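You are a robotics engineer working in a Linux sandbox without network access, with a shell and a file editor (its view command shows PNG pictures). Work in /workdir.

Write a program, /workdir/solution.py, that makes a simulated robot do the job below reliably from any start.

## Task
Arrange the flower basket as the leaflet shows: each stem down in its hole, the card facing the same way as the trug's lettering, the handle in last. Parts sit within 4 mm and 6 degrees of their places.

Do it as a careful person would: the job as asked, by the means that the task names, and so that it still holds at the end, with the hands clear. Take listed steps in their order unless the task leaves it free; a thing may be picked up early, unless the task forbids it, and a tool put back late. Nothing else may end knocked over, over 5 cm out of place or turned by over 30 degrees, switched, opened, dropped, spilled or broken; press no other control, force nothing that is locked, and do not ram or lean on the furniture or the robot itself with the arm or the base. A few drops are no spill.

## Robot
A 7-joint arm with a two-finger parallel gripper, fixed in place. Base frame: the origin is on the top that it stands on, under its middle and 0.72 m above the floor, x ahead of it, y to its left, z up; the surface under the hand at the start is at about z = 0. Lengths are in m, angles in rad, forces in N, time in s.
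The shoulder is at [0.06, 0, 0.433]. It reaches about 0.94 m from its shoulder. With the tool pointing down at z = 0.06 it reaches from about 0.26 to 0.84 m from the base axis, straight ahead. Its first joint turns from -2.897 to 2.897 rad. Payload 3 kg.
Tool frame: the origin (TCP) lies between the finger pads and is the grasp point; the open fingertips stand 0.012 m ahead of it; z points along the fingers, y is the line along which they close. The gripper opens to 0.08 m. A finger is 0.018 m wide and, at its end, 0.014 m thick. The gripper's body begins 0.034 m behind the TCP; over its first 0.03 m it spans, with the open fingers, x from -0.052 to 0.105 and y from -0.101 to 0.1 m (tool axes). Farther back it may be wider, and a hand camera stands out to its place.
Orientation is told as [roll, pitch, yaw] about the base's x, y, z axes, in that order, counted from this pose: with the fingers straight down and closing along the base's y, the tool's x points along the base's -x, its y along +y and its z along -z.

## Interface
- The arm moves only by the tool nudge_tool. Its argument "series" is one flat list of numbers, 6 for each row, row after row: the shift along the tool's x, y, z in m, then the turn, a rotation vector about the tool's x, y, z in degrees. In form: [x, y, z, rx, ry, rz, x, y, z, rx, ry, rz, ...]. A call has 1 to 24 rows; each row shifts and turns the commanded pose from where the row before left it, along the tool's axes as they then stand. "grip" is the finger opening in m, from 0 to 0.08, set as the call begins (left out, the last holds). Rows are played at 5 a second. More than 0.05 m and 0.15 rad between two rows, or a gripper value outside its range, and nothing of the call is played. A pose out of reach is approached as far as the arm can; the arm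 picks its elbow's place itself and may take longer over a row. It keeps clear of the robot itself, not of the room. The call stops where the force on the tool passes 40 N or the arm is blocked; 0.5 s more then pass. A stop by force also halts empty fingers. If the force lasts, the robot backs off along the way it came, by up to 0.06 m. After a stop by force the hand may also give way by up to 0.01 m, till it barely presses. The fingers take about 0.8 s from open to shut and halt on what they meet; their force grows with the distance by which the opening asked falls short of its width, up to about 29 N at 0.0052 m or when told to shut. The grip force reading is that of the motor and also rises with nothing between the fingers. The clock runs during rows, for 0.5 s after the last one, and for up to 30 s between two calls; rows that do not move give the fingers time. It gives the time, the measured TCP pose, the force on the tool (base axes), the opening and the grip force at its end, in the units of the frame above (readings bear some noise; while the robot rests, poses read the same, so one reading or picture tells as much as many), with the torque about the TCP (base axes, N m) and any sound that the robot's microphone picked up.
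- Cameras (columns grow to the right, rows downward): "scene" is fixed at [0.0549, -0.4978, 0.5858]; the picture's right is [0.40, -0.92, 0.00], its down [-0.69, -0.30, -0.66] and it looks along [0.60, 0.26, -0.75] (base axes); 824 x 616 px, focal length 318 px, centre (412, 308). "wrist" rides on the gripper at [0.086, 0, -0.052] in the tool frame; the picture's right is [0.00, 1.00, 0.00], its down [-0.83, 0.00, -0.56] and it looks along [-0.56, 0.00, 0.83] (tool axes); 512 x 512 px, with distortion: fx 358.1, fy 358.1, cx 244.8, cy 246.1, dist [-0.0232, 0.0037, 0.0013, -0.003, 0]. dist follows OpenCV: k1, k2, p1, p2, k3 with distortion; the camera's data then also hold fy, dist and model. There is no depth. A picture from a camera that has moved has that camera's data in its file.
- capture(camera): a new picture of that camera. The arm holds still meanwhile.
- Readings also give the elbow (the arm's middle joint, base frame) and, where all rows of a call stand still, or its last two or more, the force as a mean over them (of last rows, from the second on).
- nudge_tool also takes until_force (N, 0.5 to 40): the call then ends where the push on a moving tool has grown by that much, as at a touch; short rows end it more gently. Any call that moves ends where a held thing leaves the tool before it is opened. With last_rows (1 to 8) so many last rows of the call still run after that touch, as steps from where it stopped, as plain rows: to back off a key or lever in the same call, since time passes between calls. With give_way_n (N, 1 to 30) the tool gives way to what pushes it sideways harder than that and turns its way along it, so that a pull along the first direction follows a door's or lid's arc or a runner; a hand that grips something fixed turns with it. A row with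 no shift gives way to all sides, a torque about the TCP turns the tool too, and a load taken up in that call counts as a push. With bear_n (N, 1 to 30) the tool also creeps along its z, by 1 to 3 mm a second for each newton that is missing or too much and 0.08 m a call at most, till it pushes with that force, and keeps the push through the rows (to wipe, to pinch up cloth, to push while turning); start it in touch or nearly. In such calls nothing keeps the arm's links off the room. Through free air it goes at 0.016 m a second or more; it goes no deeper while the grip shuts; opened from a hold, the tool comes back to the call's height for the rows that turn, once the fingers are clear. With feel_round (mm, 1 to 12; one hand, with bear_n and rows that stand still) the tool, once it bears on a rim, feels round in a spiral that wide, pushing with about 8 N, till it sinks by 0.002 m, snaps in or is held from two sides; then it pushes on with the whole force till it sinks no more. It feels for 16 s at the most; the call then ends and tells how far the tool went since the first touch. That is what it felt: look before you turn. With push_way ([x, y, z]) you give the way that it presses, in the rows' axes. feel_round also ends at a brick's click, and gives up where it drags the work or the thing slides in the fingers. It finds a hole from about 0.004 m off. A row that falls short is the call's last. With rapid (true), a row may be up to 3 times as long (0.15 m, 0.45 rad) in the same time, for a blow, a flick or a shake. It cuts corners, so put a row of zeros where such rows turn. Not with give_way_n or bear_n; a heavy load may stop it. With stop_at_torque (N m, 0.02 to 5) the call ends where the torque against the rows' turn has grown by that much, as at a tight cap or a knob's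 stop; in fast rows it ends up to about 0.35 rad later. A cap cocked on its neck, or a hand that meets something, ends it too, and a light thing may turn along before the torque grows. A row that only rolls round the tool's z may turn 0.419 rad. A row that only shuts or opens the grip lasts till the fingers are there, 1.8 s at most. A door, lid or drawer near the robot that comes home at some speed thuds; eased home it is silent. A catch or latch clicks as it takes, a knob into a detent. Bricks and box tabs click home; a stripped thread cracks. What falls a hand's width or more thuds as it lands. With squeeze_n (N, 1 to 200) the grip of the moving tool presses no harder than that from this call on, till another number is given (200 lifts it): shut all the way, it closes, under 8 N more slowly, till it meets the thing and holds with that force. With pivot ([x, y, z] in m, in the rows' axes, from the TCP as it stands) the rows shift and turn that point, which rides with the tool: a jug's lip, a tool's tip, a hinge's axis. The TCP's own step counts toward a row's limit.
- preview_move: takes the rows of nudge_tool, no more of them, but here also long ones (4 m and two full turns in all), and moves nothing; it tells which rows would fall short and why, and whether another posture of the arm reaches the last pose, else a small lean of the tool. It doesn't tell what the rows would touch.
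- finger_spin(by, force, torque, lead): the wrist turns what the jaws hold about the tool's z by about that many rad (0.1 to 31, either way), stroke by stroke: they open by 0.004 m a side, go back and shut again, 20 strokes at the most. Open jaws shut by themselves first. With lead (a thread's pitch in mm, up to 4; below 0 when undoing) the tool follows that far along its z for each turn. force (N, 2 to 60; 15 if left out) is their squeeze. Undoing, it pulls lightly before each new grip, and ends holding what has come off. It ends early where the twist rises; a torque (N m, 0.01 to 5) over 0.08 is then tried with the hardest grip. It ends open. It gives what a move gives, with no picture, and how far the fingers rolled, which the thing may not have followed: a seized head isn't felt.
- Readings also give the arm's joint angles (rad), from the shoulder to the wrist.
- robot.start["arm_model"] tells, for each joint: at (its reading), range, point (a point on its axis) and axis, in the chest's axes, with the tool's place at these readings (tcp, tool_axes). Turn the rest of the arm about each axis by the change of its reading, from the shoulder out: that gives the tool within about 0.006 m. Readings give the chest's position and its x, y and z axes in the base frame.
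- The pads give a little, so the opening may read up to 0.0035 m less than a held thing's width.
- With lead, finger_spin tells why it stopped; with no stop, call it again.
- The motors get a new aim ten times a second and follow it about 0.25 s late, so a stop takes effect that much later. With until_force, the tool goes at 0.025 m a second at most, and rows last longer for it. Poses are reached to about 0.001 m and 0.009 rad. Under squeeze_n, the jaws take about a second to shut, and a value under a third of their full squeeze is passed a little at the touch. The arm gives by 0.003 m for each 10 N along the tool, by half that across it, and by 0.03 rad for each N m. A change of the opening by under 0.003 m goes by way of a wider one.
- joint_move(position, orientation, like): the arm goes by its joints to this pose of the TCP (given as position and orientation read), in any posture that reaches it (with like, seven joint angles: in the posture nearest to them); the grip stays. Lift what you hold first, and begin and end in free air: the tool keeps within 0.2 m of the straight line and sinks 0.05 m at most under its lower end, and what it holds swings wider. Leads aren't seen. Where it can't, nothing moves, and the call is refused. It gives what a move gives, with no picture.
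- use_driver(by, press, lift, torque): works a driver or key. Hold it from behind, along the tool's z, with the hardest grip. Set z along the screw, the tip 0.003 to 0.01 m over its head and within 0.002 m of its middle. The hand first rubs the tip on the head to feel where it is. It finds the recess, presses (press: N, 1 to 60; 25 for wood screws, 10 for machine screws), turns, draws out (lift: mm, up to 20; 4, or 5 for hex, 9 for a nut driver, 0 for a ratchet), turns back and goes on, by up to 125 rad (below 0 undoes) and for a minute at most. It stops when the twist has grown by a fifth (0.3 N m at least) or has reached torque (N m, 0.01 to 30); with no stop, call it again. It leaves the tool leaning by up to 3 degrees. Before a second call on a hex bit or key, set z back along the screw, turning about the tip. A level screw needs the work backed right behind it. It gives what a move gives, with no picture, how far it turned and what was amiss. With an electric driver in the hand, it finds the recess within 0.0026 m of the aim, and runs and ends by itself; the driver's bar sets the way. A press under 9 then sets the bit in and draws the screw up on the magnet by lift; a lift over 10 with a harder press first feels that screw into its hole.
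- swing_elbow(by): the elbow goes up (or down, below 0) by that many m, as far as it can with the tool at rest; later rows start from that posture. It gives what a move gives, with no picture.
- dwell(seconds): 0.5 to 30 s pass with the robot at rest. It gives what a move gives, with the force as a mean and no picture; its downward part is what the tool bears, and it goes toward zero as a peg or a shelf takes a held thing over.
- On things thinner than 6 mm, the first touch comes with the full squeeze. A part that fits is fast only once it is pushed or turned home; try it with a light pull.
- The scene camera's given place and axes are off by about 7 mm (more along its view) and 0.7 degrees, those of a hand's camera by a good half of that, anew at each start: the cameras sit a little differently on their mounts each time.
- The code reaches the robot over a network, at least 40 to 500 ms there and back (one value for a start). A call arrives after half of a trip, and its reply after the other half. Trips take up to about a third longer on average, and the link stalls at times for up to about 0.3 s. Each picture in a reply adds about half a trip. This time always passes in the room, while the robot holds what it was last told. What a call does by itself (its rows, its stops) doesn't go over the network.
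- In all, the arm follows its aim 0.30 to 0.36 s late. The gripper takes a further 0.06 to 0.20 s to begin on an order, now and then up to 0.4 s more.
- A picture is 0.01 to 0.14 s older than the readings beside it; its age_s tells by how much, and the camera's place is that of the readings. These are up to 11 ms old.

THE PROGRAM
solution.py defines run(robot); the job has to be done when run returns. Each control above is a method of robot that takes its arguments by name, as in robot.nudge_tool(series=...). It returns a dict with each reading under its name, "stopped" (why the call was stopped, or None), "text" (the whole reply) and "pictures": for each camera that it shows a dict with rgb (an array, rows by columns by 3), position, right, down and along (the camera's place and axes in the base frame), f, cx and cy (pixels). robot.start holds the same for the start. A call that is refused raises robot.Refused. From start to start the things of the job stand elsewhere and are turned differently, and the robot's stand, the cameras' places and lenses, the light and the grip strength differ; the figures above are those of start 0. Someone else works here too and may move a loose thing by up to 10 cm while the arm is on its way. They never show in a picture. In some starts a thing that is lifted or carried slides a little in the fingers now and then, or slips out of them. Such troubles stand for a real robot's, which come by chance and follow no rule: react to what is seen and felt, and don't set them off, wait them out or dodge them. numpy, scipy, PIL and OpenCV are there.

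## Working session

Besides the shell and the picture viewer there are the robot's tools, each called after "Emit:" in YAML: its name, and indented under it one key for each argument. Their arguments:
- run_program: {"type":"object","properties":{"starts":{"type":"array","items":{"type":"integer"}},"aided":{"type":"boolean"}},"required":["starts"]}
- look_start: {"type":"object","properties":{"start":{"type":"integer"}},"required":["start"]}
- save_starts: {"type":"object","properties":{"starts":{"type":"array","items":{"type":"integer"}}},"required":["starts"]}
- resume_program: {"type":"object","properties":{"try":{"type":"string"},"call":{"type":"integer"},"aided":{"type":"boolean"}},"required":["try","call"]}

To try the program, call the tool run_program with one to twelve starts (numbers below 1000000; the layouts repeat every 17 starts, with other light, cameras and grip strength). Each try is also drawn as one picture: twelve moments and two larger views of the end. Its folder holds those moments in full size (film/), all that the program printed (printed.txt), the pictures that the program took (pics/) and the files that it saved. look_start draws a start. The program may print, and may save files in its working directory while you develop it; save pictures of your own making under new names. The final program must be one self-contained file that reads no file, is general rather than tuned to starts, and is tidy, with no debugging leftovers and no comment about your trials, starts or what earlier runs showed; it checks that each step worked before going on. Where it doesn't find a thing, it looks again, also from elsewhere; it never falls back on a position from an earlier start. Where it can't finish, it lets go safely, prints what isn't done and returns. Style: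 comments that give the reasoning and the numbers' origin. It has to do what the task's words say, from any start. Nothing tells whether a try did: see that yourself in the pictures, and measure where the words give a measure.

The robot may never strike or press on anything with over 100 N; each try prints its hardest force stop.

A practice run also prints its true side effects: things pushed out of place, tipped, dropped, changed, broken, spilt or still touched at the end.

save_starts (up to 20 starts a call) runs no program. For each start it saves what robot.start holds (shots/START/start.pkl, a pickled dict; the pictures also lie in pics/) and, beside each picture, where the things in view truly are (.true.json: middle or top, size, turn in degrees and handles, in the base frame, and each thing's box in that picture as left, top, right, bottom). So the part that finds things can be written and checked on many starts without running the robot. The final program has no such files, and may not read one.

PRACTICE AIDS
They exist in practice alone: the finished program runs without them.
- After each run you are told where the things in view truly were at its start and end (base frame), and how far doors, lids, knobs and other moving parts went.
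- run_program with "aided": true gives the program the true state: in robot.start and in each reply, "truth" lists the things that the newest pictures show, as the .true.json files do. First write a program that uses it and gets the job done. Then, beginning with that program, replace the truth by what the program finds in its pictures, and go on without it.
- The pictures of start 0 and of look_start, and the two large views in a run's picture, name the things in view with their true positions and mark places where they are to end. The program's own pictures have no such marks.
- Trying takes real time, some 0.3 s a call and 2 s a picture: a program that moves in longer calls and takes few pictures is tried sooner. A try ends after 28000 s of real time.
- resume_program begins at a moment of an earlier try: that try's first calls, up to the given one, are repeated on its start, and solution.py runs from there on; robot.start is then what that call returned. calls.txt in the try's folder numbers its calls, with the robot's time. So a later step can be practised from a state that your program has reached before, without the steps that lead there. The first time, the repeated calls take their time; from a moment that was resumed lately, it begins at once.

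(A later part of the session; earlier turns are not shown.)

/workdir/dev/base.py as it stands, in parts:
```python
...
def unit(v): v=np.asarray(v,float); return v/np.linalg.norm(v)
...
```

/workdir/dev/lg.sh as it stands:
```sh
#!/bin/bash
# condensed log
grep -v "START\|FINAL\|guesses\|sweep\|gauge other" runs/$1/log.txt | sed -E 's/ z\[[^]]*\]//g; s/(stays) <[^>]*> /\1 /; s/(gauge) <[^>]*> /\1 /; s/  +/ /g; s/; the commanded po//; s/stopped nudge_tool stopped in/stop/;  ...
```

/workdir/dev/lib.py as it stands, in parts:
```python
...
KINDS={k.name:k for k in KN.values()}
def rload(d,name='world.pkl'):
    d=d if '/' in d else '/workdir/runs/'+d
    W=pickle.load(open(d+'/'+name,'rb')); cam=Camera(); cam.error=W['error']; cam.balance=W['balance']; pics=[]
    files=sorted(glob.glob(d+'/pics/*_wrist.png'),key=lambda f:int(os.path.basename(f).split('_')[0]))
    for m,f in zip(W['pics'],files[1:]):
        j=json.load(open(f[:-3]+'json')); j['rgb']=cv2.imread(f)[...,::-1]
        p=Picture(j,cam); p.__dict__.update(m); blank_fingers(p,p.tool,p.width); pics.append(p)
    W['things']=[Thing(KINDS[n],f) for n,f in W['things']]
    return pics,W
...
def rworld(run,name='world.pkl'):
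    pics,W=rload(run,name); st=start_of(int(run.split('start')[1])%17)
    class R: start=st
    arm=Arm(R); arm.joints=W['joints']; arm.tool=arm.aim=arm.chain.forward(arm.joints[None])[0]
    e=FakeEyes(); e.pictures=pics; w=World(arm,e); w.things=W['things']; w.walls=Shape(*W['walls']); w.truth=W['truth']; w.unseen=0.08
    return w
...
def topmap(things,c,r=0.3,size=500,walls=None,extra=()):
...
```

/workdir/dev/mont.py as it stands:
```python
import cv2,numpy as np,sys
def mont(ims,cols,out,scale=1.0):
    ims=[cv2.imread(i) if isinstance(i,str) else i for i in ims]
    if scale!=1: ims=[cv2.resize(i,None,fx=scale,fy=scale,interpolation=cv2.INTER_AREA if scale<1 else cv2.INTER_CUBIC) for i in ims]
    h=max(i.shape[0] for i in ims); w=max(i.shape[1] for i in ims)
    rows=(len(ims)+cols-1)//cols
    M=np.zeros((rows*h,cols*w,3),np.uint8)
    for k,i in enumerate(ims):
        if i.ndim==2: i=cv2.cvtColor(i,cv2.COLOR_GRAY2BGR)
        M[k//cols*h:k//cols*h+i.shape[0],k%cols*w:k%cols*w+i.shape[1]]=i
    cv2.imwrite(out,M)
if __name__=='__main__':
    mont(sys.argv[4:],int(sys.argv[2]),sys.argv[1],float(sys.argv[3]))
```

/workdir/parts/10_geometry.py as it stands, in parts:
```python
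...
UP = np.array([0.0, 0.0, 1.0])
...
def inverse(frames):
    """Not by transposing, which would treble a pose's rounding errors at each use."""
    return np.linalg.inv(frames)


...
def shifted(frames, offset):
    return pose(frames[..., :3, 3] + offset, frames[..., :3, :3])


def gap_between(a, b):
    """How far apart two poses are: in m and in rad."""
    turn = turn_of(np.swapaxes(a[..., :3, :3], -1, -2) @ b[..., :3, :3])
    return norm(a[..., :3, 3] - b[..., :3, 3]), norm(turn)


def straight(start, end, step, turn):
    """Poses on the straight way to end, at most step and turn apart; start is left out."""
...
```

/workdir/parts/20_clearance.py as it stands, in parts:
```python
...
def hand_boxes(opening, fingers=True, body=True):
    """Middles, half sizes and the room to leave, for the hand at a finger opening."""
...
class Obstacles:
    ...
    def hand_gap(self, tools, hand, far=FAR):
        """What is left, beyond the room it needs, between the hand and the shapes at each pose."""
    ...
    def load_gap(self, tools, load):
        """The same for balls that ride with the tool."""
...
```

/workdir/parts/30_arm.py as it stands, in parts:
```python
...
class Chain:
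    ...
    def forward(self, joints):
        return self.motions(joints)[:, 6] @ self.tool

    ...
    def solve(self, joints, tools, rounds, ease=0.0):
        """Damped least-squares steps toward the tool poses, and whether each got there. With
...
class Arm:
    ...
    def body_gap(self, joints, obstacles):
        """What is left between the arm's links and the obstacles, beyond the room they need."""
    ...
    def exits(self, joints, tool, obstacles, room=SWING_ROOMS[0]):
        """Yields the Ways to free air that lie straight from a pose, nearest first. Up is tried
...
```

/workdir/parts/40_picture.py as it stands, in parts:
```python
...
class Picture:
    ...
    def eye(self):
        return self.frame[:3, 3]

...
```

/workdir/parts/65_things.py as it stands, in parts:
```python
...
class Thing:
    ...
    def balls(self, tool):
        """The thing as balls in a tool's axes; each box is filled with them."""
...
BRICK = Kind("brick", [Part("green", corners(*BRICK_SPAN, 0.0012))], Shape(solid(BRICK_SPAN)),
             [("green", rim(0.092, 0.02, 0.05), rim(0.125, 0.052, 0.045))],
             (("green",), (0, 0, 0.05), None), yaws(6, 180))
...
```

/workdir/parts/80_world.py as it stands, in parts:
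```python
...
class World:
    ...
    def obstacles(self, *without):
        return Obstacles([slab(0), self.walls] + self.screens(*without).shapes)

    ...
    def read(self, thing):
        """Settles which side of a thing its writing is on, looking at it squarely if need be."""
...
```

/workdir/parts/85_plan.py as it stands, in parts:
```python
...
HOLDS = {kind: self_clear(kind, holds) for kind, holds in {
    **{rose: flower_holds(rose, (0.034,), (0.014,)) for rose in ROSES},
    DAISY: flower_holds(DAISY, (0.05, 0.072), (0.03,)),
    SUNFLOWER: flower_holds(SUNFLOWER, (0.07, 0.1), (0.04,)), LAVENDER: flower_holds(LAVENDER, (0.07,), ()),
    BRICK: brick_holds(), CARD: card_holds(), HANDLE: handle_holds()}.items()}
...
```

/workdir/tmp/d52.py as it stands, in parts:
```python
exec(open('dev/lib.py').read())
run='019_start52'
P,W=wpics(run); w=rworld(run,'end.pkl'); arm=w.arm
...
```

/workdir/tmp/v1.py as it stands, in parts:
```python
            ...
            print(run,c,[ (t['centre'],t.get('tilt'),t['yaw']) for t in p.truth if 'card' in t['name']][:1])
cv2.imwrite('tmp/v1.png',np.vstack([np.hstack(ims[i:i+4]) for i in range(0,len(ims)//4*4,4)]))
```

```bash
cd /workdir; g(){ dev/lg.sh $1 200 | awk -F'[[|]' -v a=$2 -v b=$3 '$2>=a && $2<=b' | grep -v "rows \[\|stays\|gauge\|settle" ; }; echo == 54; g 019_start54 93 134 | uniq -f2 | head -40; echo == 60; g 019_start60 85 400 | uniq -f2| head -30; echo == 58; dev/lg.sh 019_start58 170| grep "brick" | grep -v stays | head -14
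```

```text
== 54
[93|197|70] PLAN brick in the trug 1.49 <brick [ 0.281 -0.063 0.037] err[ 0.1 -0.3 -0. ] dtilt0 dyaw-0.1> 12/w54/z54/o80
[99|235|73] went [3, 'S', 'S', 2] True [ 1.216 0.482 -0.773 2.901 2.29 0.157 -0.658]
[102|240|73] reached <brick [ 0.281 -0.063 0.037] err[-0.4 -0.3 -0. ] dtilt0 dyaw0.0> [-0.6 0. 0.1] [ 0.4 -0.5 -0.6]
[103|242|73] gripped 0.0537 0.054
[105|247|96] no route [ 1.11 0.531 -0.984 2.915 2.105 0.269 -0.773] [ 0.8564 0.3197 0.1263 2.4626 0.2769 0.4994 -2.437 ]
[106|247|166] no route [ 1.11 0.531 -0.984 2.915 2.105 0.269 -0.773] [ 0.9272 0.3753 0.2042 2.5573 0.3488 0.3324 -2.3781]
[107|310|215] stop row 10: the held thing left the toolse is now the measured on [-0.2, 0.4, 0.0]
[107|310|215] SOUND ['heard: thud']
[107|310|215] went [4, 'S', 'S', 'S', 4] False [ 1.766 0.757 -1.443 2.733 2.414 -0.358 -0.508]
[108|310|215] MISHAP the brick slipped out
[112|323|216] went [2, 'S', 'S', 1] True [-0.255 -0.082 -0.014 2.491 0.005 1.216 0.447]
[115|329|217] went [0, 'S', 0] True [-0.15 -0.026 0.002 2.478 -0.616 0.995 -1.251]
[117|331|218] went [1] True [-0.117 -0.157 -0.119 2.669 -0.248 0.644 -1.991]
[119|335|218] went [1] True [-0.138 -0.024 -0.019 2.615 -1.361 0.403 -2.056]
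[121|339|219] went [1] True [-0.14 0.108 -0.024 2.553 -0.812 0.812 -1.696]
[122|339|223] PLAN brick in the trug 0.498 <brick [ 0.35 -0.166 0.034] err[-0. -0.9 -0.7] dtilt-0 dyaw-0.3> 0/w54/z54/o80
[125|354|223] went [12] True [-0.531 0.293 0.068 2.824 0.372 0.058 0.754]
[128|360|223] reached <brick [ 0.35 -0.165 0.034] err[-0.1 -0.5 -0.7] dtilt-0 dyaw-0.4> [-0.9 0.9 0.5] [ 0.3 -0.6 0.3]
[129|362|223] gripped 0.0536 0.054
[130|365|225] no route [-0.574 0.379 0.12 2.805 0.394 -0.009 0.735] [ 1.2436 0.308 -0.0022 2.6774 0.0049 0.1562 1.215 ]
[131|365|229] no route [-0.574 0.379 0.12 2.805 0.394 -0.009 0.735] [ 1.1617 0.3919 -0.0021 2.6212 -0.0024 0.1252 1.1407]
[131|365|234] no route [-0.574 0.379 0.12 2.805 0.394 -0.009 0.735] [ 0.3426 -0.1992 0.5929 2.4924 0.7859 0.9026 1.6346]
[131|365|235] no route [-0.574 0.379 0.12 2.805 0.394 -0.009 0.735] [ 1.0592 -0.1915 0.0526 2.4956 0.4975 0.9125 1.475 ]
[131|365|238] no route [-0.574 0.379 0.12 2.805 0.394 -0.009 0.735] [ 0.7407 -0.2326 0.0561 2.5219 0.4094 1.2837 0.1299]
[131|365|240] no route [-0.574 0.379 0.12 2.805 0.394 -0.009 0.735] [0.5864 0.1739 0.5882 2.0992 0.3565 0.9186 1.6336]
[131|365|242] no route [-0.574 0.379 0.12 2.805 0.394 -0.009 0.735] [0.5701 0.3158 0.533 1.9226 0.3585 1.071 1.6176]
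[131|365|244] no route [-0.574 0.379 0.12 2.805 0.394 -0.009 0.735] [0.9807 0.387 0.0512 1.7078 0.3196 1.5497 0.5417]
[131|365|247] no route [-0.574 0.379 0.12 2.805 0.394 -0.009 0.735] [0.6339 0.0065 0.0665 2.2855 0.5937 0.9782 1.5637]
[131|365|249] no route [-0.574 0.379 0.12 2.805 0.394 -0.009 0.735] [ 0.8268 -0.2487 0.0484 2.5544 0.4764 0.885 1.1948]
[131|365|250] no route [-0.574 0.379 0.12 2.805 0.394 -0.009 0.735] [ 0.8231 0.0328 -0.0202 2.1813 -0.1282 1.336 -0.6272]
[131|365|253] no route [-0.574 0.379 0.12 2.805 0.394 -0.009 0.735] [ 1.2064 -0.2019 0.0439 2.5245 0.6227 0.9385 1.5655]
[131|365|255] no route [-0.574 0.379 0.12 2.805 0.394 -0.009 0.735] [ 1.24 -0.3164 0.157 2.6351 0.5872 0.8115 1.6703]
[131|365|257] no route [-0.574 0.379 0.12 2.805 0.394 -0.009 0.735] [1.2002 0.2542 0.0497 1.9625 0.3638 1.56 0.8154]
[131|365|260] no route [-0.574 0.379 0.12 2.805 0.394 -0.009 0.735] [ 0.6758 -0.253 0.051 2.5717 0.5544 1.2363 1.1517]
[131|365|261] no route [-0.574 0.379 0.12 2.805 0.394 -0.009 0.735] [ 0.8132 -0.391 0.0729 2.679 0.5247 1.117 1.3024]
[131|365|263] no route [-0.574 0.379 0.12 2.805 0.394 -0.009 0.735] [ 0.5556 -0.0798 0.0243 2.407 0.2744 1.5456 -0.005 ]
[131|365|265] no route [-0.574 0.379 0.12 2.805 0.394 -0.009 0.735] [ 1.2477 0.3115 -0.0059 2.6781 0.0027 0.1487 1.2181]
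[132|365|270] no route [-0.574 0.379 0.12 2.805 0.394 -0.009 0.735] [ 1.1597 0.392 -0.0003 2.6209 -0.0003 0.1257 1.1383]
[132|365|277] no route [-0.574 0.379 0.12 2.805 0.394 -0.009 0.735] [ 0.3426 -0.1992 0.5929 2.4924 0.7859 0.9026 1.6346]
[132|365|279] no route [-0.574 0.379 0.12 2.805 0.394 -0.009 0.735] [ 1.0592 -0.1915 0.0526 2.4956 0.4975 0.9125 1.475 ]
== 60
[85|253|125] no route [-1.801 0.452 0.74 2.988 1.112 -0.429 0.384] [-0.638 0.3658 -0.2768 2.8053 2.0732 0.017 -0.3995]
[85|253|131] MISHAP the arm found no way to the brick
[85|253|133] PLAN brick in the trug inf None None
[85|253|159] PLAN brick in the trug 2.42 <brick [ 0.139 -0.245 0.037] err[-0.1 0.2 0. ] dtilt0 dyaw-0.4> -27/w54/z54/o80
[86|284|161] no route [-1.801 0.452 0.74 2.988 1.112 -0.429 0.384] [-1.5076 0.2168 0.2627 2.9427 -1.8142 0.5331 -0.007 ]
[86|284|166] MISHAP the arm found no way to the brick
[86|284|168] PLAN brick in the trug inf None None
[86|284|195] PLAN brick in the trug 3.13 <brick [ 0.139 -0.245 0.037] err[-0.1 0.2 0. ] dtilt0 dyaw-0.4> 7/w54/z54/o80
[87|315|198] no route [-1.801 0.452 0.74 2.988 1.112 -0.429 0.384] [-0.5445 0.394 -0.3377 2.7908 2.1473 0.0111 -0.4349]
[87|315|204] MISHAP the arm found no way to the brick
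[87|315|206] PLAN brick in the trug inf None None
[87|315|235] PLAN brick in the trug 2.47 <brick [ 0.139 -0.245 0.037] err[-0.1 0.2 0. ] dtilt0 dyaw-0.4> -16/w54/z54/o80
[88|346|237] no route [-1.801 0.452 0.74 2.988 1.112 -0.429 0.384] [ 0.0803 0.5959 -0.6462 2.8435 2.1046 0.1125 -3.186 ]
[88|346|243] MISHAP the arm found no way to the brick
[88|346|244] PLAN brick in the trug inf None None
[88|346|265] MISHAP the brick is out of the hand's reach
[88|346|266] no route [-1.801 0.452 0.74 2.988 1.112 -0.429 0.384] [-1.2815 -0.2059 0.044 2.6377 0.2948 1.147 0.8383]
[88|346|268] no route [-1.801 0.452 0.74 2.988 1.112 -0.429 0.384] [-1.1065 -0.2212 0.017 2.6448 0.1077 1.1994 0.5865]
[88|346|270] no route [-1.801 0.452 0.74 2.988 1.112 -0.429 0.384] [-1.0641 -0.1293 -0.047 2.5672 -0.3281 1.1862 -0.8551]
[88|346|273] no route [-1.801 0.452 0.74 2.988 1.112 -0.429 0.384] [-1.1831 -0.0532 -0.0278 2.5291 -0.227 1.374 0.1402]
[88|346|275] no route [-1.801 0.452 0.74 2.988 1.112 -0.429 0.384] [-1.2083 -0.1171 -0.0636 2.5995 -0.5102 1.2092 -0.8918]
[88|346|277] no route [-1.801 0.452 0.74 2.988 1.112 -0.429 0.384] [-1.3523 -0.2195 -0.0024 2.5033 -0.0263 1.4749 0.4085]
[88|346|281] no route [-1.801 0.452 0.74 2.988 1.112 -0.429 0.384] [-0.8768 -0.0895 0.0431 2.5361 0.285 1.2704 0.7515]
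[88|346|284] no route [-1.801 0.452 0.74 2.988 1.112 -0.429 0.384] [-1.1002 -0.175 0.0703 2.6442 0.4839 1.1722 0.9475]
[88|346|286] no route [-1.801 0.452 0.74 2.988 1.112 -0.429 0.384] [-0.4115 -0.1685 -0.0133 2.617 -0.087 1.3017 0.3514]
[88|346|290] no route [-1.801 0.452 0.74 2.988 1.112 -0.429 0.384] [-1.3476 -0.1998 0.0496 2.6309 0.3771 0.9415 0.6523]
[88|346|293] no route [-1.801 0.452 0.74 2.988 1.112 -0.429 0.384] [-1.289 -0.0473 0.0437 2.449 0.2858 1.0522 0.8067]
[88|346|295] no route [-1.801 0.452 0.74 2.988 1.112 -0.429 0.384] [-1.3308 -0.3409 0.0435 2.6076 0.3489 1.0942 0.7243]
[88|346|299] PLAN brick in the trug inf None None
[88|346|325] MISHAP the brick is out of the hand's reach
== 58
[56|121|30] settle <brick [ 0.271 -0.217 0.037] err[ 0.4 -0.7 -0. ] dtilt0 dyaw-0.6> 2 0.869 0.851 [0.73 0.73 0.37 0.79 0.32 0.37 0.79 0.33]
[87|195|77] PLAN brick in the trug 0.814 <brick [ 0.271 -0.217 0.037] err[ 0.4 -0.7 -0. ] dtilt0 dyaw-0.6> 24/w54/z54/o80
[94|235|79] reached <brick [ 0.271 -0.216 0.037] err[-0.2 -0.5 -0. ] dtilt0 dyaw-0.5> [ 0.2 -0.9 -1.3] [ 0.4 -0.3 0.3]
[100|254|82] gauge <brick [0.387 0.258 0.152] err[-1.6 -8.1 0.6] dtilt-0 dyaw0.2> [-8.1 -0. 3.2] [ 0.5 0.2 -0.5] 0.0533
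[107|262|82] above <brick [0.393 0.149 0.084] err[-2. -9. 0.7] dtilt0 dyaw0.4>
[108|265|82] felt <brick [0.393 0.15 0.079] err[-2. -8.7 0.8] dtilt0 dyaw0.6> [ 1.1 -0.4] depth 0.154 of 0.038 [-0.5 -0.6 1.6] False True
[114|271|82] above <brick [0.392 0.148 0.081] err[-1.9 -8.4 0.5] dtilt0 dyaw0.1>
[115|273|82] felt <brick [0.393 0.148 0.079] err[-2.4 -8.5 0.9] dtilt-1 dyaw0.2> [-0.8 -0.5] depth 0.131 of 0.038 [0.3 0.4 0.6] False True
[121|280|82] above <brick [0.392 0.146 0.082] err[-1.9 -8.8 0.8] dtilt0 dyaw0.2>
[122|282|82] felt <brick [0.392 0.147 0.078] err[-1.5 -9.1 0.4] dtilt-1 dyaw0.4> [-2.6 0.3] depth 0.631 of 0.038 [-0.2 -0.1 0.2] False True
[128|289|82] above <brick [0.394 0.153 0.082] err[-2.1 -8.6 0.9] dtilt-1 dyaw0.5>
[129|291|82] felt <brick [0.394 0.154 0.078] err[-2. -8.2 0. ] dtilt-1 dyaw0.5> [ 4.8 -0.7] depth 0.954 of 0.038 [ 0.4 0.1 -0.1] False True
[135|297|82] above <brick [0.392 0.153 0.082] err[-2.1 -8.5 0.7] dtilt0 dyaw0.0>
[136|299|82] felt <brick [0.392 0.155 0.079] err[-2.3 -8.3 0.5] dtilt-1 dyaw0.1> [4.9 1.7] depth 0.482 of 0.038 [-1. -0.3 1.8] False True
```

```bash
cd /workdir; cat > tmp/d54.py <<'E'
exec(open('dev/lib.py').read())
def why(arm,j,ob,dirs,L=0.14):
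    T=arm.chain.forward(j[None])[0]; print('at',T[:3,3],T[:3,2],'gaps',ob.hand_gap(T[None],hand_boxes(arm.width)),ob.load_gap(T[None],arm.load),arm.body_gap(j[None],ob))
    for d in dirs:
        way=np.concatenate([T[None],straight(T,shifted(T,L*unit(d)),0.015,0.08)]); q=j[None]; n=0
        for t in way:
            a,g=arm.chain.solve(q,t[None],3)
            if not g[0] or np.abs(a-q).max()>0.45: break
            q=a; n+=1
        print(np.round(d,2),n,len(way),q[0].round(2),(a-q)[0].round(2),np.round(gap_between(arm.chain.forward(a)[0],t),4),ob.hand_gap(way,hand_boxes(arm.width)).min().round(3),ob.load_gap(way,arm.load).round(3)[[0,1,2,-1]])
for run,j,held in (('019_start54',[-0.574,0.379,0.12,2.805,0.394,-0.009,0.735],1),('019_start54',[ 1.11,0.531,-0.984,2.915,2.105,0.269,-0.773],1),('019_start60',[-1.801,0.452,0.74,2.988,1.112,-0.429,0.384],0),('019_start57',[-1.813,-0.48,0.391,2.457,-2.197,-0.536,1.983],0)):
    w=rworld(run,'end.pkl'); arm=w.arm; j=np.array(j)
    if held:
        w.things=[t for t in w.things if t.kind is not BRICK]; arm.width=arm.opening=0.054; arm.load=Thing(BRICK,inverse(HOLDS[BRICK][0].tool)).balls(np.eye(4))
    ob=w.obstacles(); T=arm.chain.forward(j[None])[0]
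    print(run,[(e.length,e.joints.round(2)) for e in arm.exits(j,T,ob)])
    why(arm,j,ob,[UP,UP+0.5*unit(T[:3,3]*(1,1,0)),-T[:3,2]])
E
export OMP_NUM_THREADS=1; python3 -W ignore tmp/d54.py;  dev/lg.sh 019_start60 200 | awk -F'[[|]' '$2>=76 && $2<=85' | grep -v "stays\|gauge\|settle" | head -30
```

```text
019_start54 []
at [ 0.3507 -0.167   0.099 ] [-0.01    0.0507 -0.9987] gaps [0.0261] [-0.0001] [0.0368]
[0. 0. 1.] 11 11 [-0.4  -0.21 -0.14  2.91  0.02  0.48  1.04] [0. 0. 0. 0. 0. 0. 0.] [0. 0.] 0.026 [-0. -0. -0. -0.]
[ 0.45 -0.21  1.  ] 11 11 [-0.34 -0.   -0.17  2.71  0.09  0.46  1.  ] [0. 0. 0. 0. 0. 0. 0.] [0. 0.] -0.007 [-0.    -0.003 -0.007 -0.033]
[ 0.01 -0.05  1.  ] 11 11 [-0.41 -0.2  -0.15  2.89  0.02  0.48  1.02] [0. 0. 0. 0. 0. 0. 0.] [0. 0.] 0.019 [-0.    -0.001 -0.002 -0.007]
019_start54 [(0.0, array([ 1.11,  0.53, -0.98,  2.92,  2.11,  0.27, -0.77]))]
at [ 0.2784 -0.1246  0.1396] [ 0.0887 -0.1887 -0.978 ] gaps [0.0291] [0.0389] [0.0406]
[0. 0. 1.] 3 11 [ 1.17  0.31 -1.1   2.96  1.96  0.09 -0.73] [ 0.01 -0.16 -0.05  0.02 -0.11 -0.14  0.04] [0.0019 0.0033] 0.029 [0.039 0.039 0.039 0.039]
[ 0.46 -0.2   1.  ] 4 11 [ 1.09  0.22 -1.07  2.95  1.74 -0.   -0.57] [ 0.21 -0.11 -0.24  0.02 -0.35 -0.08  0.31] [0.0285 0.0603] 0.024 [0.039 0.037 0.034 0.012]
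[-0.09  0.19  0.98] 3 11 [ 1.19  0.31 -1.1   2.96  1.99  0.08 -0.73] [ 0.03 -0.15 -0.06  0.01 -0.07 -0.14  0.02] [0.0031 0.0053] 0.029 [0.039 0.042 0.044 0.06 ]
019_start60 []
at [ 0.1122 -0.2375  0.1161] [-0.0709 -0.0443 -0.9965] gaps [0.0164] [0.06] [0.0067]
[0. 0. 1.] 0 11 [-1.8   0.45  0.74  2.99  1.11 -0.43  0.38] [-0.    0.    0.   -0.01  0.   -0.   -0.  ] [0.0061 0.0109] 0.016 [0.06 0.06 0.06 0.06]
[ 0.21 -0.45  1.  ] 0 11 [-1.8   0.45  0.74  2.99  1.11 -0.43  0.38] [-0.    0.    0.   -0.01  0.   -0.   -0.  ] [0.0061 0.0109] -0.003 [0.06 0.06 0.06 0.06]
[0.07 0.04 1.  ] 0 11 [-1.8   0.45  0.74  2.99  1.11 -0.43  0.38] [-0.    0.    0.   -0.01  0.   -0.   -0.  ] [0.0061 0.0109] 0.016 [0.06 0.06 0.06 0.06]
019_start57 []
at [ 0.2605 -0.3762  0.4857] [ 0.3641 -0.6163 -0.6983] gaps [0.06] [0.06] [0.1686]
[0. 0. 1.] 0 11 [-1.81 -0.48  0.39  2.46 -2.2  -0.54  1.98] [ 0.    0.   -0.   -0.   -0.    0.02  0.  ] [0.0042 0.0187] 0.06 [0.06 0.06 0.06 0.06]
[ 0.28 -0.41  1.  ] 0 11 [-1.81 -0.48  0.39  2.46 -2.2  -0.54  1.98] [ 0.    0.   -0.   -0.   -0.    0.02  0.  ] [0.0042 0.0187] 0.06 [0.06 0.06 0.06 0.06]
[-0.36  0.62  0.7 ] 0 11 [-1.81 -0.48  0.39  2.46 -2.2  -0.54  1.98] [ 0.    0.   -0.   -0.   -0.    0.02  0.  ] [0.0042 0.0187] 0.06 [0.06 0.06 0.06 0.06]
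[76|174|45] rows [ 0.5093 0.3973 -0.0689 2.3775 0.4688 -0.0489 -0.6408]
[77|176|45] went [1] True [ 0.497 0.396 -0.063 2.379 0.435 -0.049 -0.611]
[79|179|47] rows [-0.4606 0.3562 0.5498 2.3701 0.6084 0.4079 -1.396 ]
[80|181|47] went [1] True [-0.281 0.328 0.38 2.358 0.726 0.44 -1.475]
[81|181|66] PLAN brick in the trug inf None None
[81|181|91] PLAN brick in the trug 1.75 <brick [ 0.139 -0.245 0.037] err[-0.1 0.2 0. ] dtilt0 dyaw-0.4> 5/w54/z54/o80
[84|224|95] went [0, 'S', 3] True [-1.798 0.45 0.738 2.986 1.115 -0.428 0.382]
[84|224|97] no route [-1.798 0.45 0.738 2.986 1.115 -0.428 0.382] [-0.6407 0.3665 -0.2786 2.8045 2.0732 0.0169 -0.4036]
[84|224|99] no route [-1.798 0.45 0.738 2.986 1.115 -0.428 0.382] [-0.6407 0.3665 -0.2786 2.8045 2.0732 0.0169 -0.4036]
[84|224|100] no route [-1.798 0.45 0.738 2.986 1.115 -0.428 0.382] [-0.6407 0.3665 -0.2786 2.8045 2.0732 0.0169 -0.4036]
[84|224|100] MISHAP the arm found no way to the brick
[84|224|102] PLAN brick in the trug inf None None
[84|224|123] PLAN brick in the trug 2.04 <brick [ 0.139 -0.245 0.037] err[-0.1 0.2 0. ] dtilt0 dyaw-0.4> 5/w54/z54/o80
[85|253|125] no route [-1.801 0.452 0.74 2.988 1.112 -0.429 0.384] [-0.638 0.3658 -0.2768 2.8053 2.0732 0.017 -0.3995]
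[85|253|127] no route [-1.801 0.452 0.74 2.988 1.112 -0.429 0.384] [-0.638 0.3658 -0.2768 2.8053 2.0732 0.017 -0.3995]
[85|253|129] no route [-1.801 0.452 0.74 2.988 1.112 -0.429 0.384] [-0.638 0.3658 -0.2768 2.8053 2.0732 0.017 -0.3995]
[85|253|131] no route [-1.801 0.452 0.74 2.988 1.112 -0.429 0.384] [-0.638 0.3658 -0.2768 2.8053 2.0732 0.017 -0.3995]
[85|253|131] MISHAP the arm found no way to the brick
[85|253|133] PLAN brick in the trug inf None None
[85|253|159] PLAN brick in the trug 2.42 <brick [ 0.139 -0.245 0.037] err[-0.1 0.2 0. ] dtilt0 dyaw-0.4> -27/w54/z54/o80
```

```bash
cd /workdir; cat > tmp/v3.py <<'E'
exec(open('dev/lib.py').read())
ims=[]
for run,name in (('019_start54','world.pkl'),('019_start54','end.pkl'),('019_start53','end.pkl'),('019_start60','world.pkl'),('019_start57','world.pkl'),('019_start52','world.pkl')):
    w=rworld(run,name); im=topmap(w.things,(0.35,0),0.55,520,walls=w.walls); cv2.putText(im,run+name,(5,15),0,0.5,(0,255,255)); ims.append(im)
cv2.imwrite('tmp/v1.png',np.vstack([np.hstack(ims[:3]),np.hstack(ims[3:])]))
E
export OMP_NUM_THREADS=1; python3 -W ignore tmp/v3.py; cat parts/75_room.py
```

```text
# ---------------------------------------------------------------------------------------------
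# The room: the walls, and the table next door.
# ---------------------------------------------------------------------------------------------

SKEW = 0.07  # rad by which the leaflet may stand askew of the walls


def beyond(frame, half, height):
    """All that lies past a line along frame's x, on its +y side. The line's direction is unsure,
    so it bends inward from half a length either side of the origin."""
    return [box(frame @ flat_pose(side * half, 0, -side * SKEW), (-3, 0, -1), (3, 1, height))
            for side in (-1, 1)]


def table_side(pictures, frame, first):
    """Walks outward along frame's y, from first on, till the table's grey ends or no picture shows
    more of it. Returns how far that is, and whether something coloured lies beyond."""
    offsets = np.arange(first - 0.02, first + 0.9, 0.01)
    places = carry(frame, lattice(np.linspace(-0.3, 0.3, 31), offsets, 0)).reshape(31, -1, 3)
    steps, tints, count = (np.zeros((31, len(offsets) - 4)) for _ in range(3))
    for picture in pictures:
        pixels = picture.pixels(places)
        shades, seen = np.log(picture.sample(picture.balanced(), pixels) + 1e-3), picture.shows(pixels)
        both = seen[:, 4:] & seen[:, :-4]
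        steps += both * (shades[:, 4:] - shades[:, :-4]).max(-1)
        tints += both * np.ptp(shades[:, 4:], axis=-1)
        count += both
    # Over 40 mm the table's own shade changes by under 10 %; wall and wood are brighter by 25 %.
    edge, shown = steps > 0.2 * count + 1e-9, (count > 0).sum(0)
    ends = (edge.sum(0) > 0.6 * shown) | (shown < 8)
    end = ends.argmax() if ends.any() else len(ends) - 1
    coloured = (tints > 0.3 * count + 1e-9)[:, end:end + 5].sum() > 0.4 * shown[end:end + 5].sum()
    return offsets[end + 2], coloured


def room(leaflet, inside, pictures):
    """The leaflet stands against the back wall. Past each side of the table there is either
    another wall or, if it is coloured, a table with things up to 60 mm high on it."""
    boxes = beyond(leaflet @ pose((0, LEAFLET_DEPTH, 0)), 0.1, 2)
    for side in (-1, 1):
        frame = leaflet @ flat_pose(0, -0.15, side * np.pi / 2)
        first = carry(inverse(frame), inside)[:, 1].max()
        offset, coloured = table_side(pictures, frame, first + 0.01)
        boxes += beyond(frame @ pose((0, offset, 0)), 0.1, 0.06 if coloured else 2)
    return Shape(boxes)
```

View /workdir/tmp/v1.png

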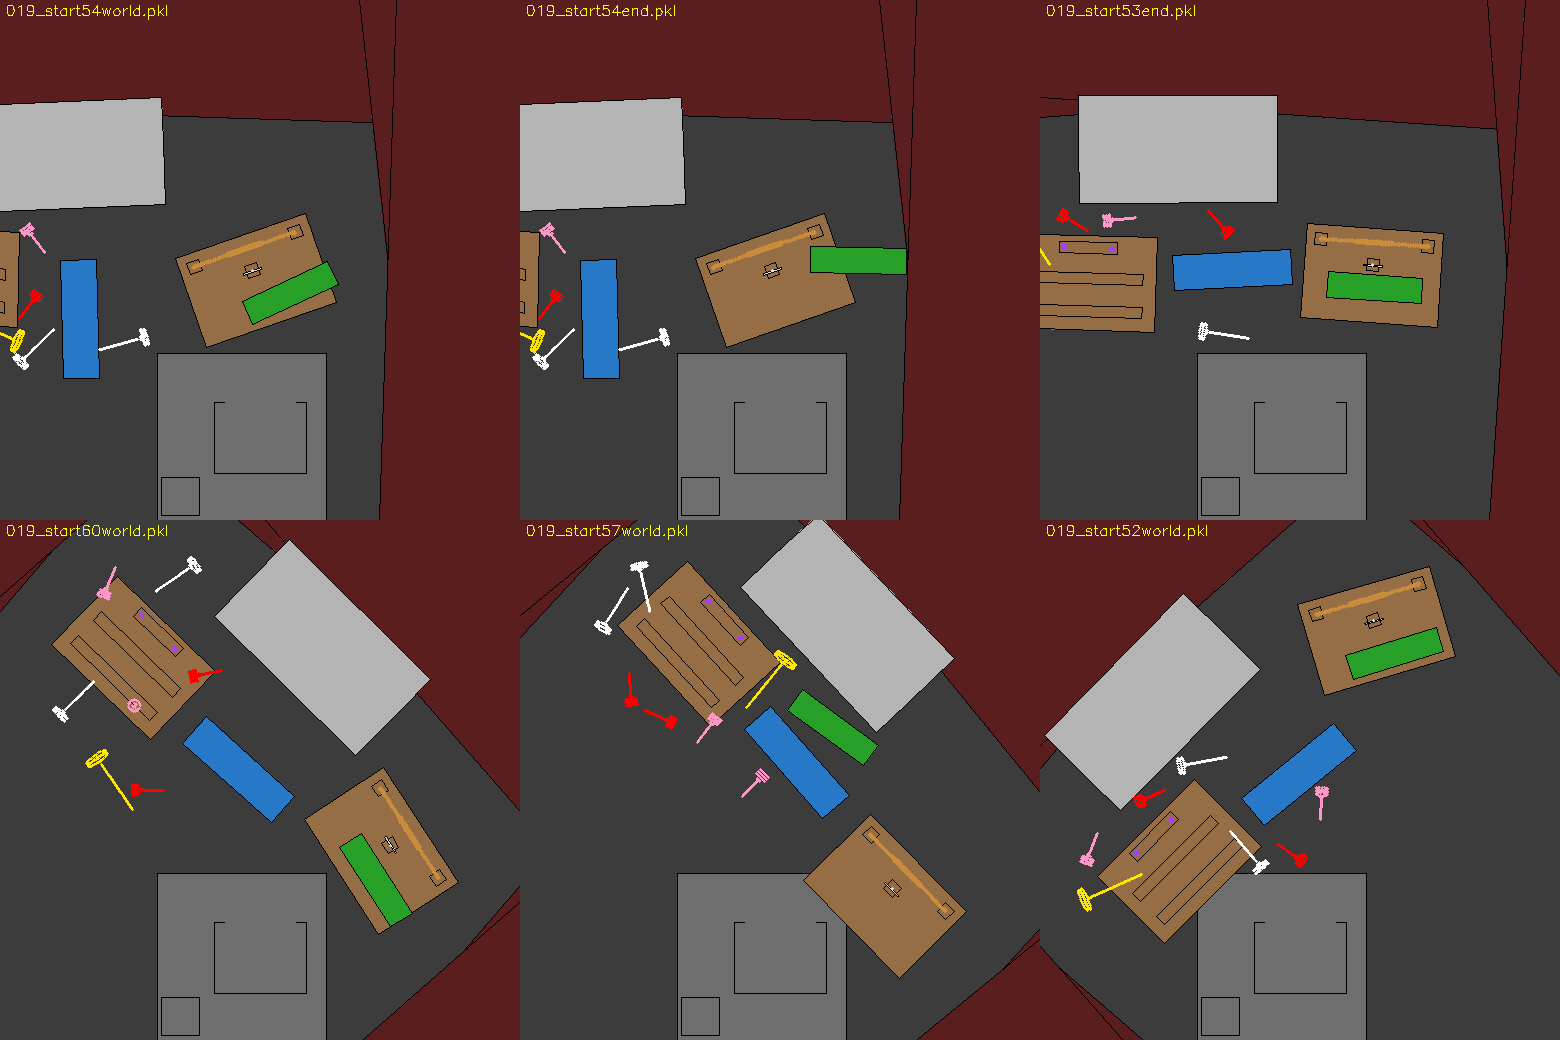

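View /workdir/runs/019_start54/film.png

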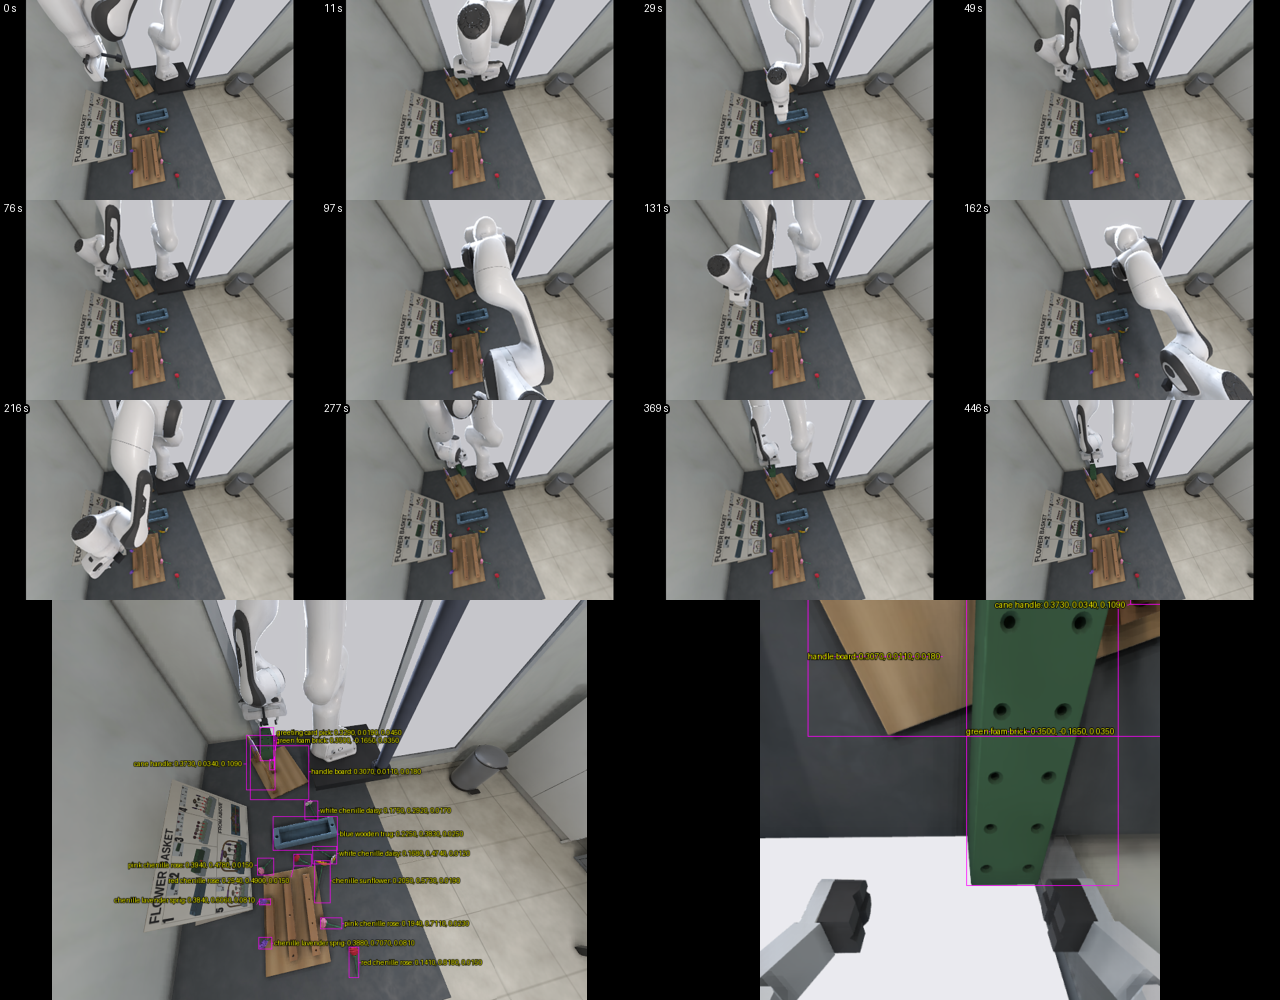

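```bash
cd /workdir; wc -l parts/*; cat dev/mk.sh; cat dev/x_run.py; cat dev/ed.py; ls runs | tail -20
```

```text
    14 parts/00_head.py
   116 parts/10_geometry.py
   159 parts/20_clearance.py
   410 parts/30_arm.py
   116 parts/40_picture.py
    44 parts/50_table.py
    53 parts/60_look.py
   220 parts/65_things.py
   131 parts/70_fit.py
   160 parts/72_search.py
    47 parts/75_room.py
   390 parts/80_world.py
    97 parts/82_basket.py
   290 parts/85_plan.py
    73 parts/88_gauge.py
   238 parts/90_hand.py
   200 parts/95_job.py
    13 parts/99_run.py
  2771 total
#!/bin/bash
# usage: mk.sh [extra files]  -> solution.py from parts + extras
cd /workdir; cat parts/*.py "$@" > solution.py; python3 -c "import ast;ast.parse(open('solution.py').read())" && wc -l solution.py

def nm(h):
    H=h.tool; lean=np.degrees(np.arccos(np.clip(-H[2,2],-1,1)))*(1 if H[2,0]<1e-6 else -1)
    return ('rim' if abs(H[2,1])>0.95 else '%d'%round(lean))+'/w%.0f/z%.0f/o%.0f%s'%(1000*h.width,1000*h.point[2],1000*h.opening,'R'*h.rough)
def _key(start): return '%.4f %.4f %.3f'%(start['position'][0],start['position'][1],start['pictures']['wrist']['f'])
def run(robot):
    robot=_Spy(robot); job=Job(robot); world=job.world
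    try:
        C=_pickle.loads(_CACHE).get(_key(robot.start)) if '_CACHE' in globals() else None
        if C:
            K={k.name:k for k in (*PARTS,TRUG,RACK,BOARD,LEAFLET)}
            world.things=[Thing(K[n],np.array(f)) for n,f in C['things']]; world.walls=Shape([(np.array(a),np.array(b)) for a,b in C['walls']]); world.unseen=0.08
            job.eyes.wrist.error=np.array(C['error']); job.eyes.wrist.balance=np.array(C['balance'])
        else:
            world.survey(); _dump(world,'world.pkl')
        for t in world.things: note('START',t)
        job.build()
    except Exception as e: note(_tb.format_exc()); print('EXC',repr(e)[:100])
    try: job.finish()
    except Exception as e: note(_tb.format_exc()); print('EXC2',repr(e)[:100])
    for t in world.things: note('FINAL',t)
    note('cpu',_time.process_time())
    print('undone',len(job.basket.undone()) if world.all_of(TRUG) else 12,'cpu %.0f'%_time.process_time(),'calls',_S['calls'])
    _dump(world,'end.pkl')
def sub(f,a,b,n=1):
    f=f if '/' in f else '/workdir/parts/'+f
    s=open(f).read(); assert a in s,(f,a); open(f,'w').write(s.replace(a,b) if n==0 else s.replace(a,b,n))
def between(f,a,b,new):
    f=f if '/' in f else '/workdir/parts/'+f
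    s=open(f).read(); i=s.index(a); j=len(s) if b is None else s.index(b,i); open(f,'w').write(s[:i]+new+s[j:])
018_start3
018_start4
018_start5
018_start7
019_start51
019_start52
019_start53
019_start54
019_start56
019_start57
019_start58
019_start59
019_start60
019_start61
019_start66
019_start72
020_start1
021_start52
022_start52
023_start52
```

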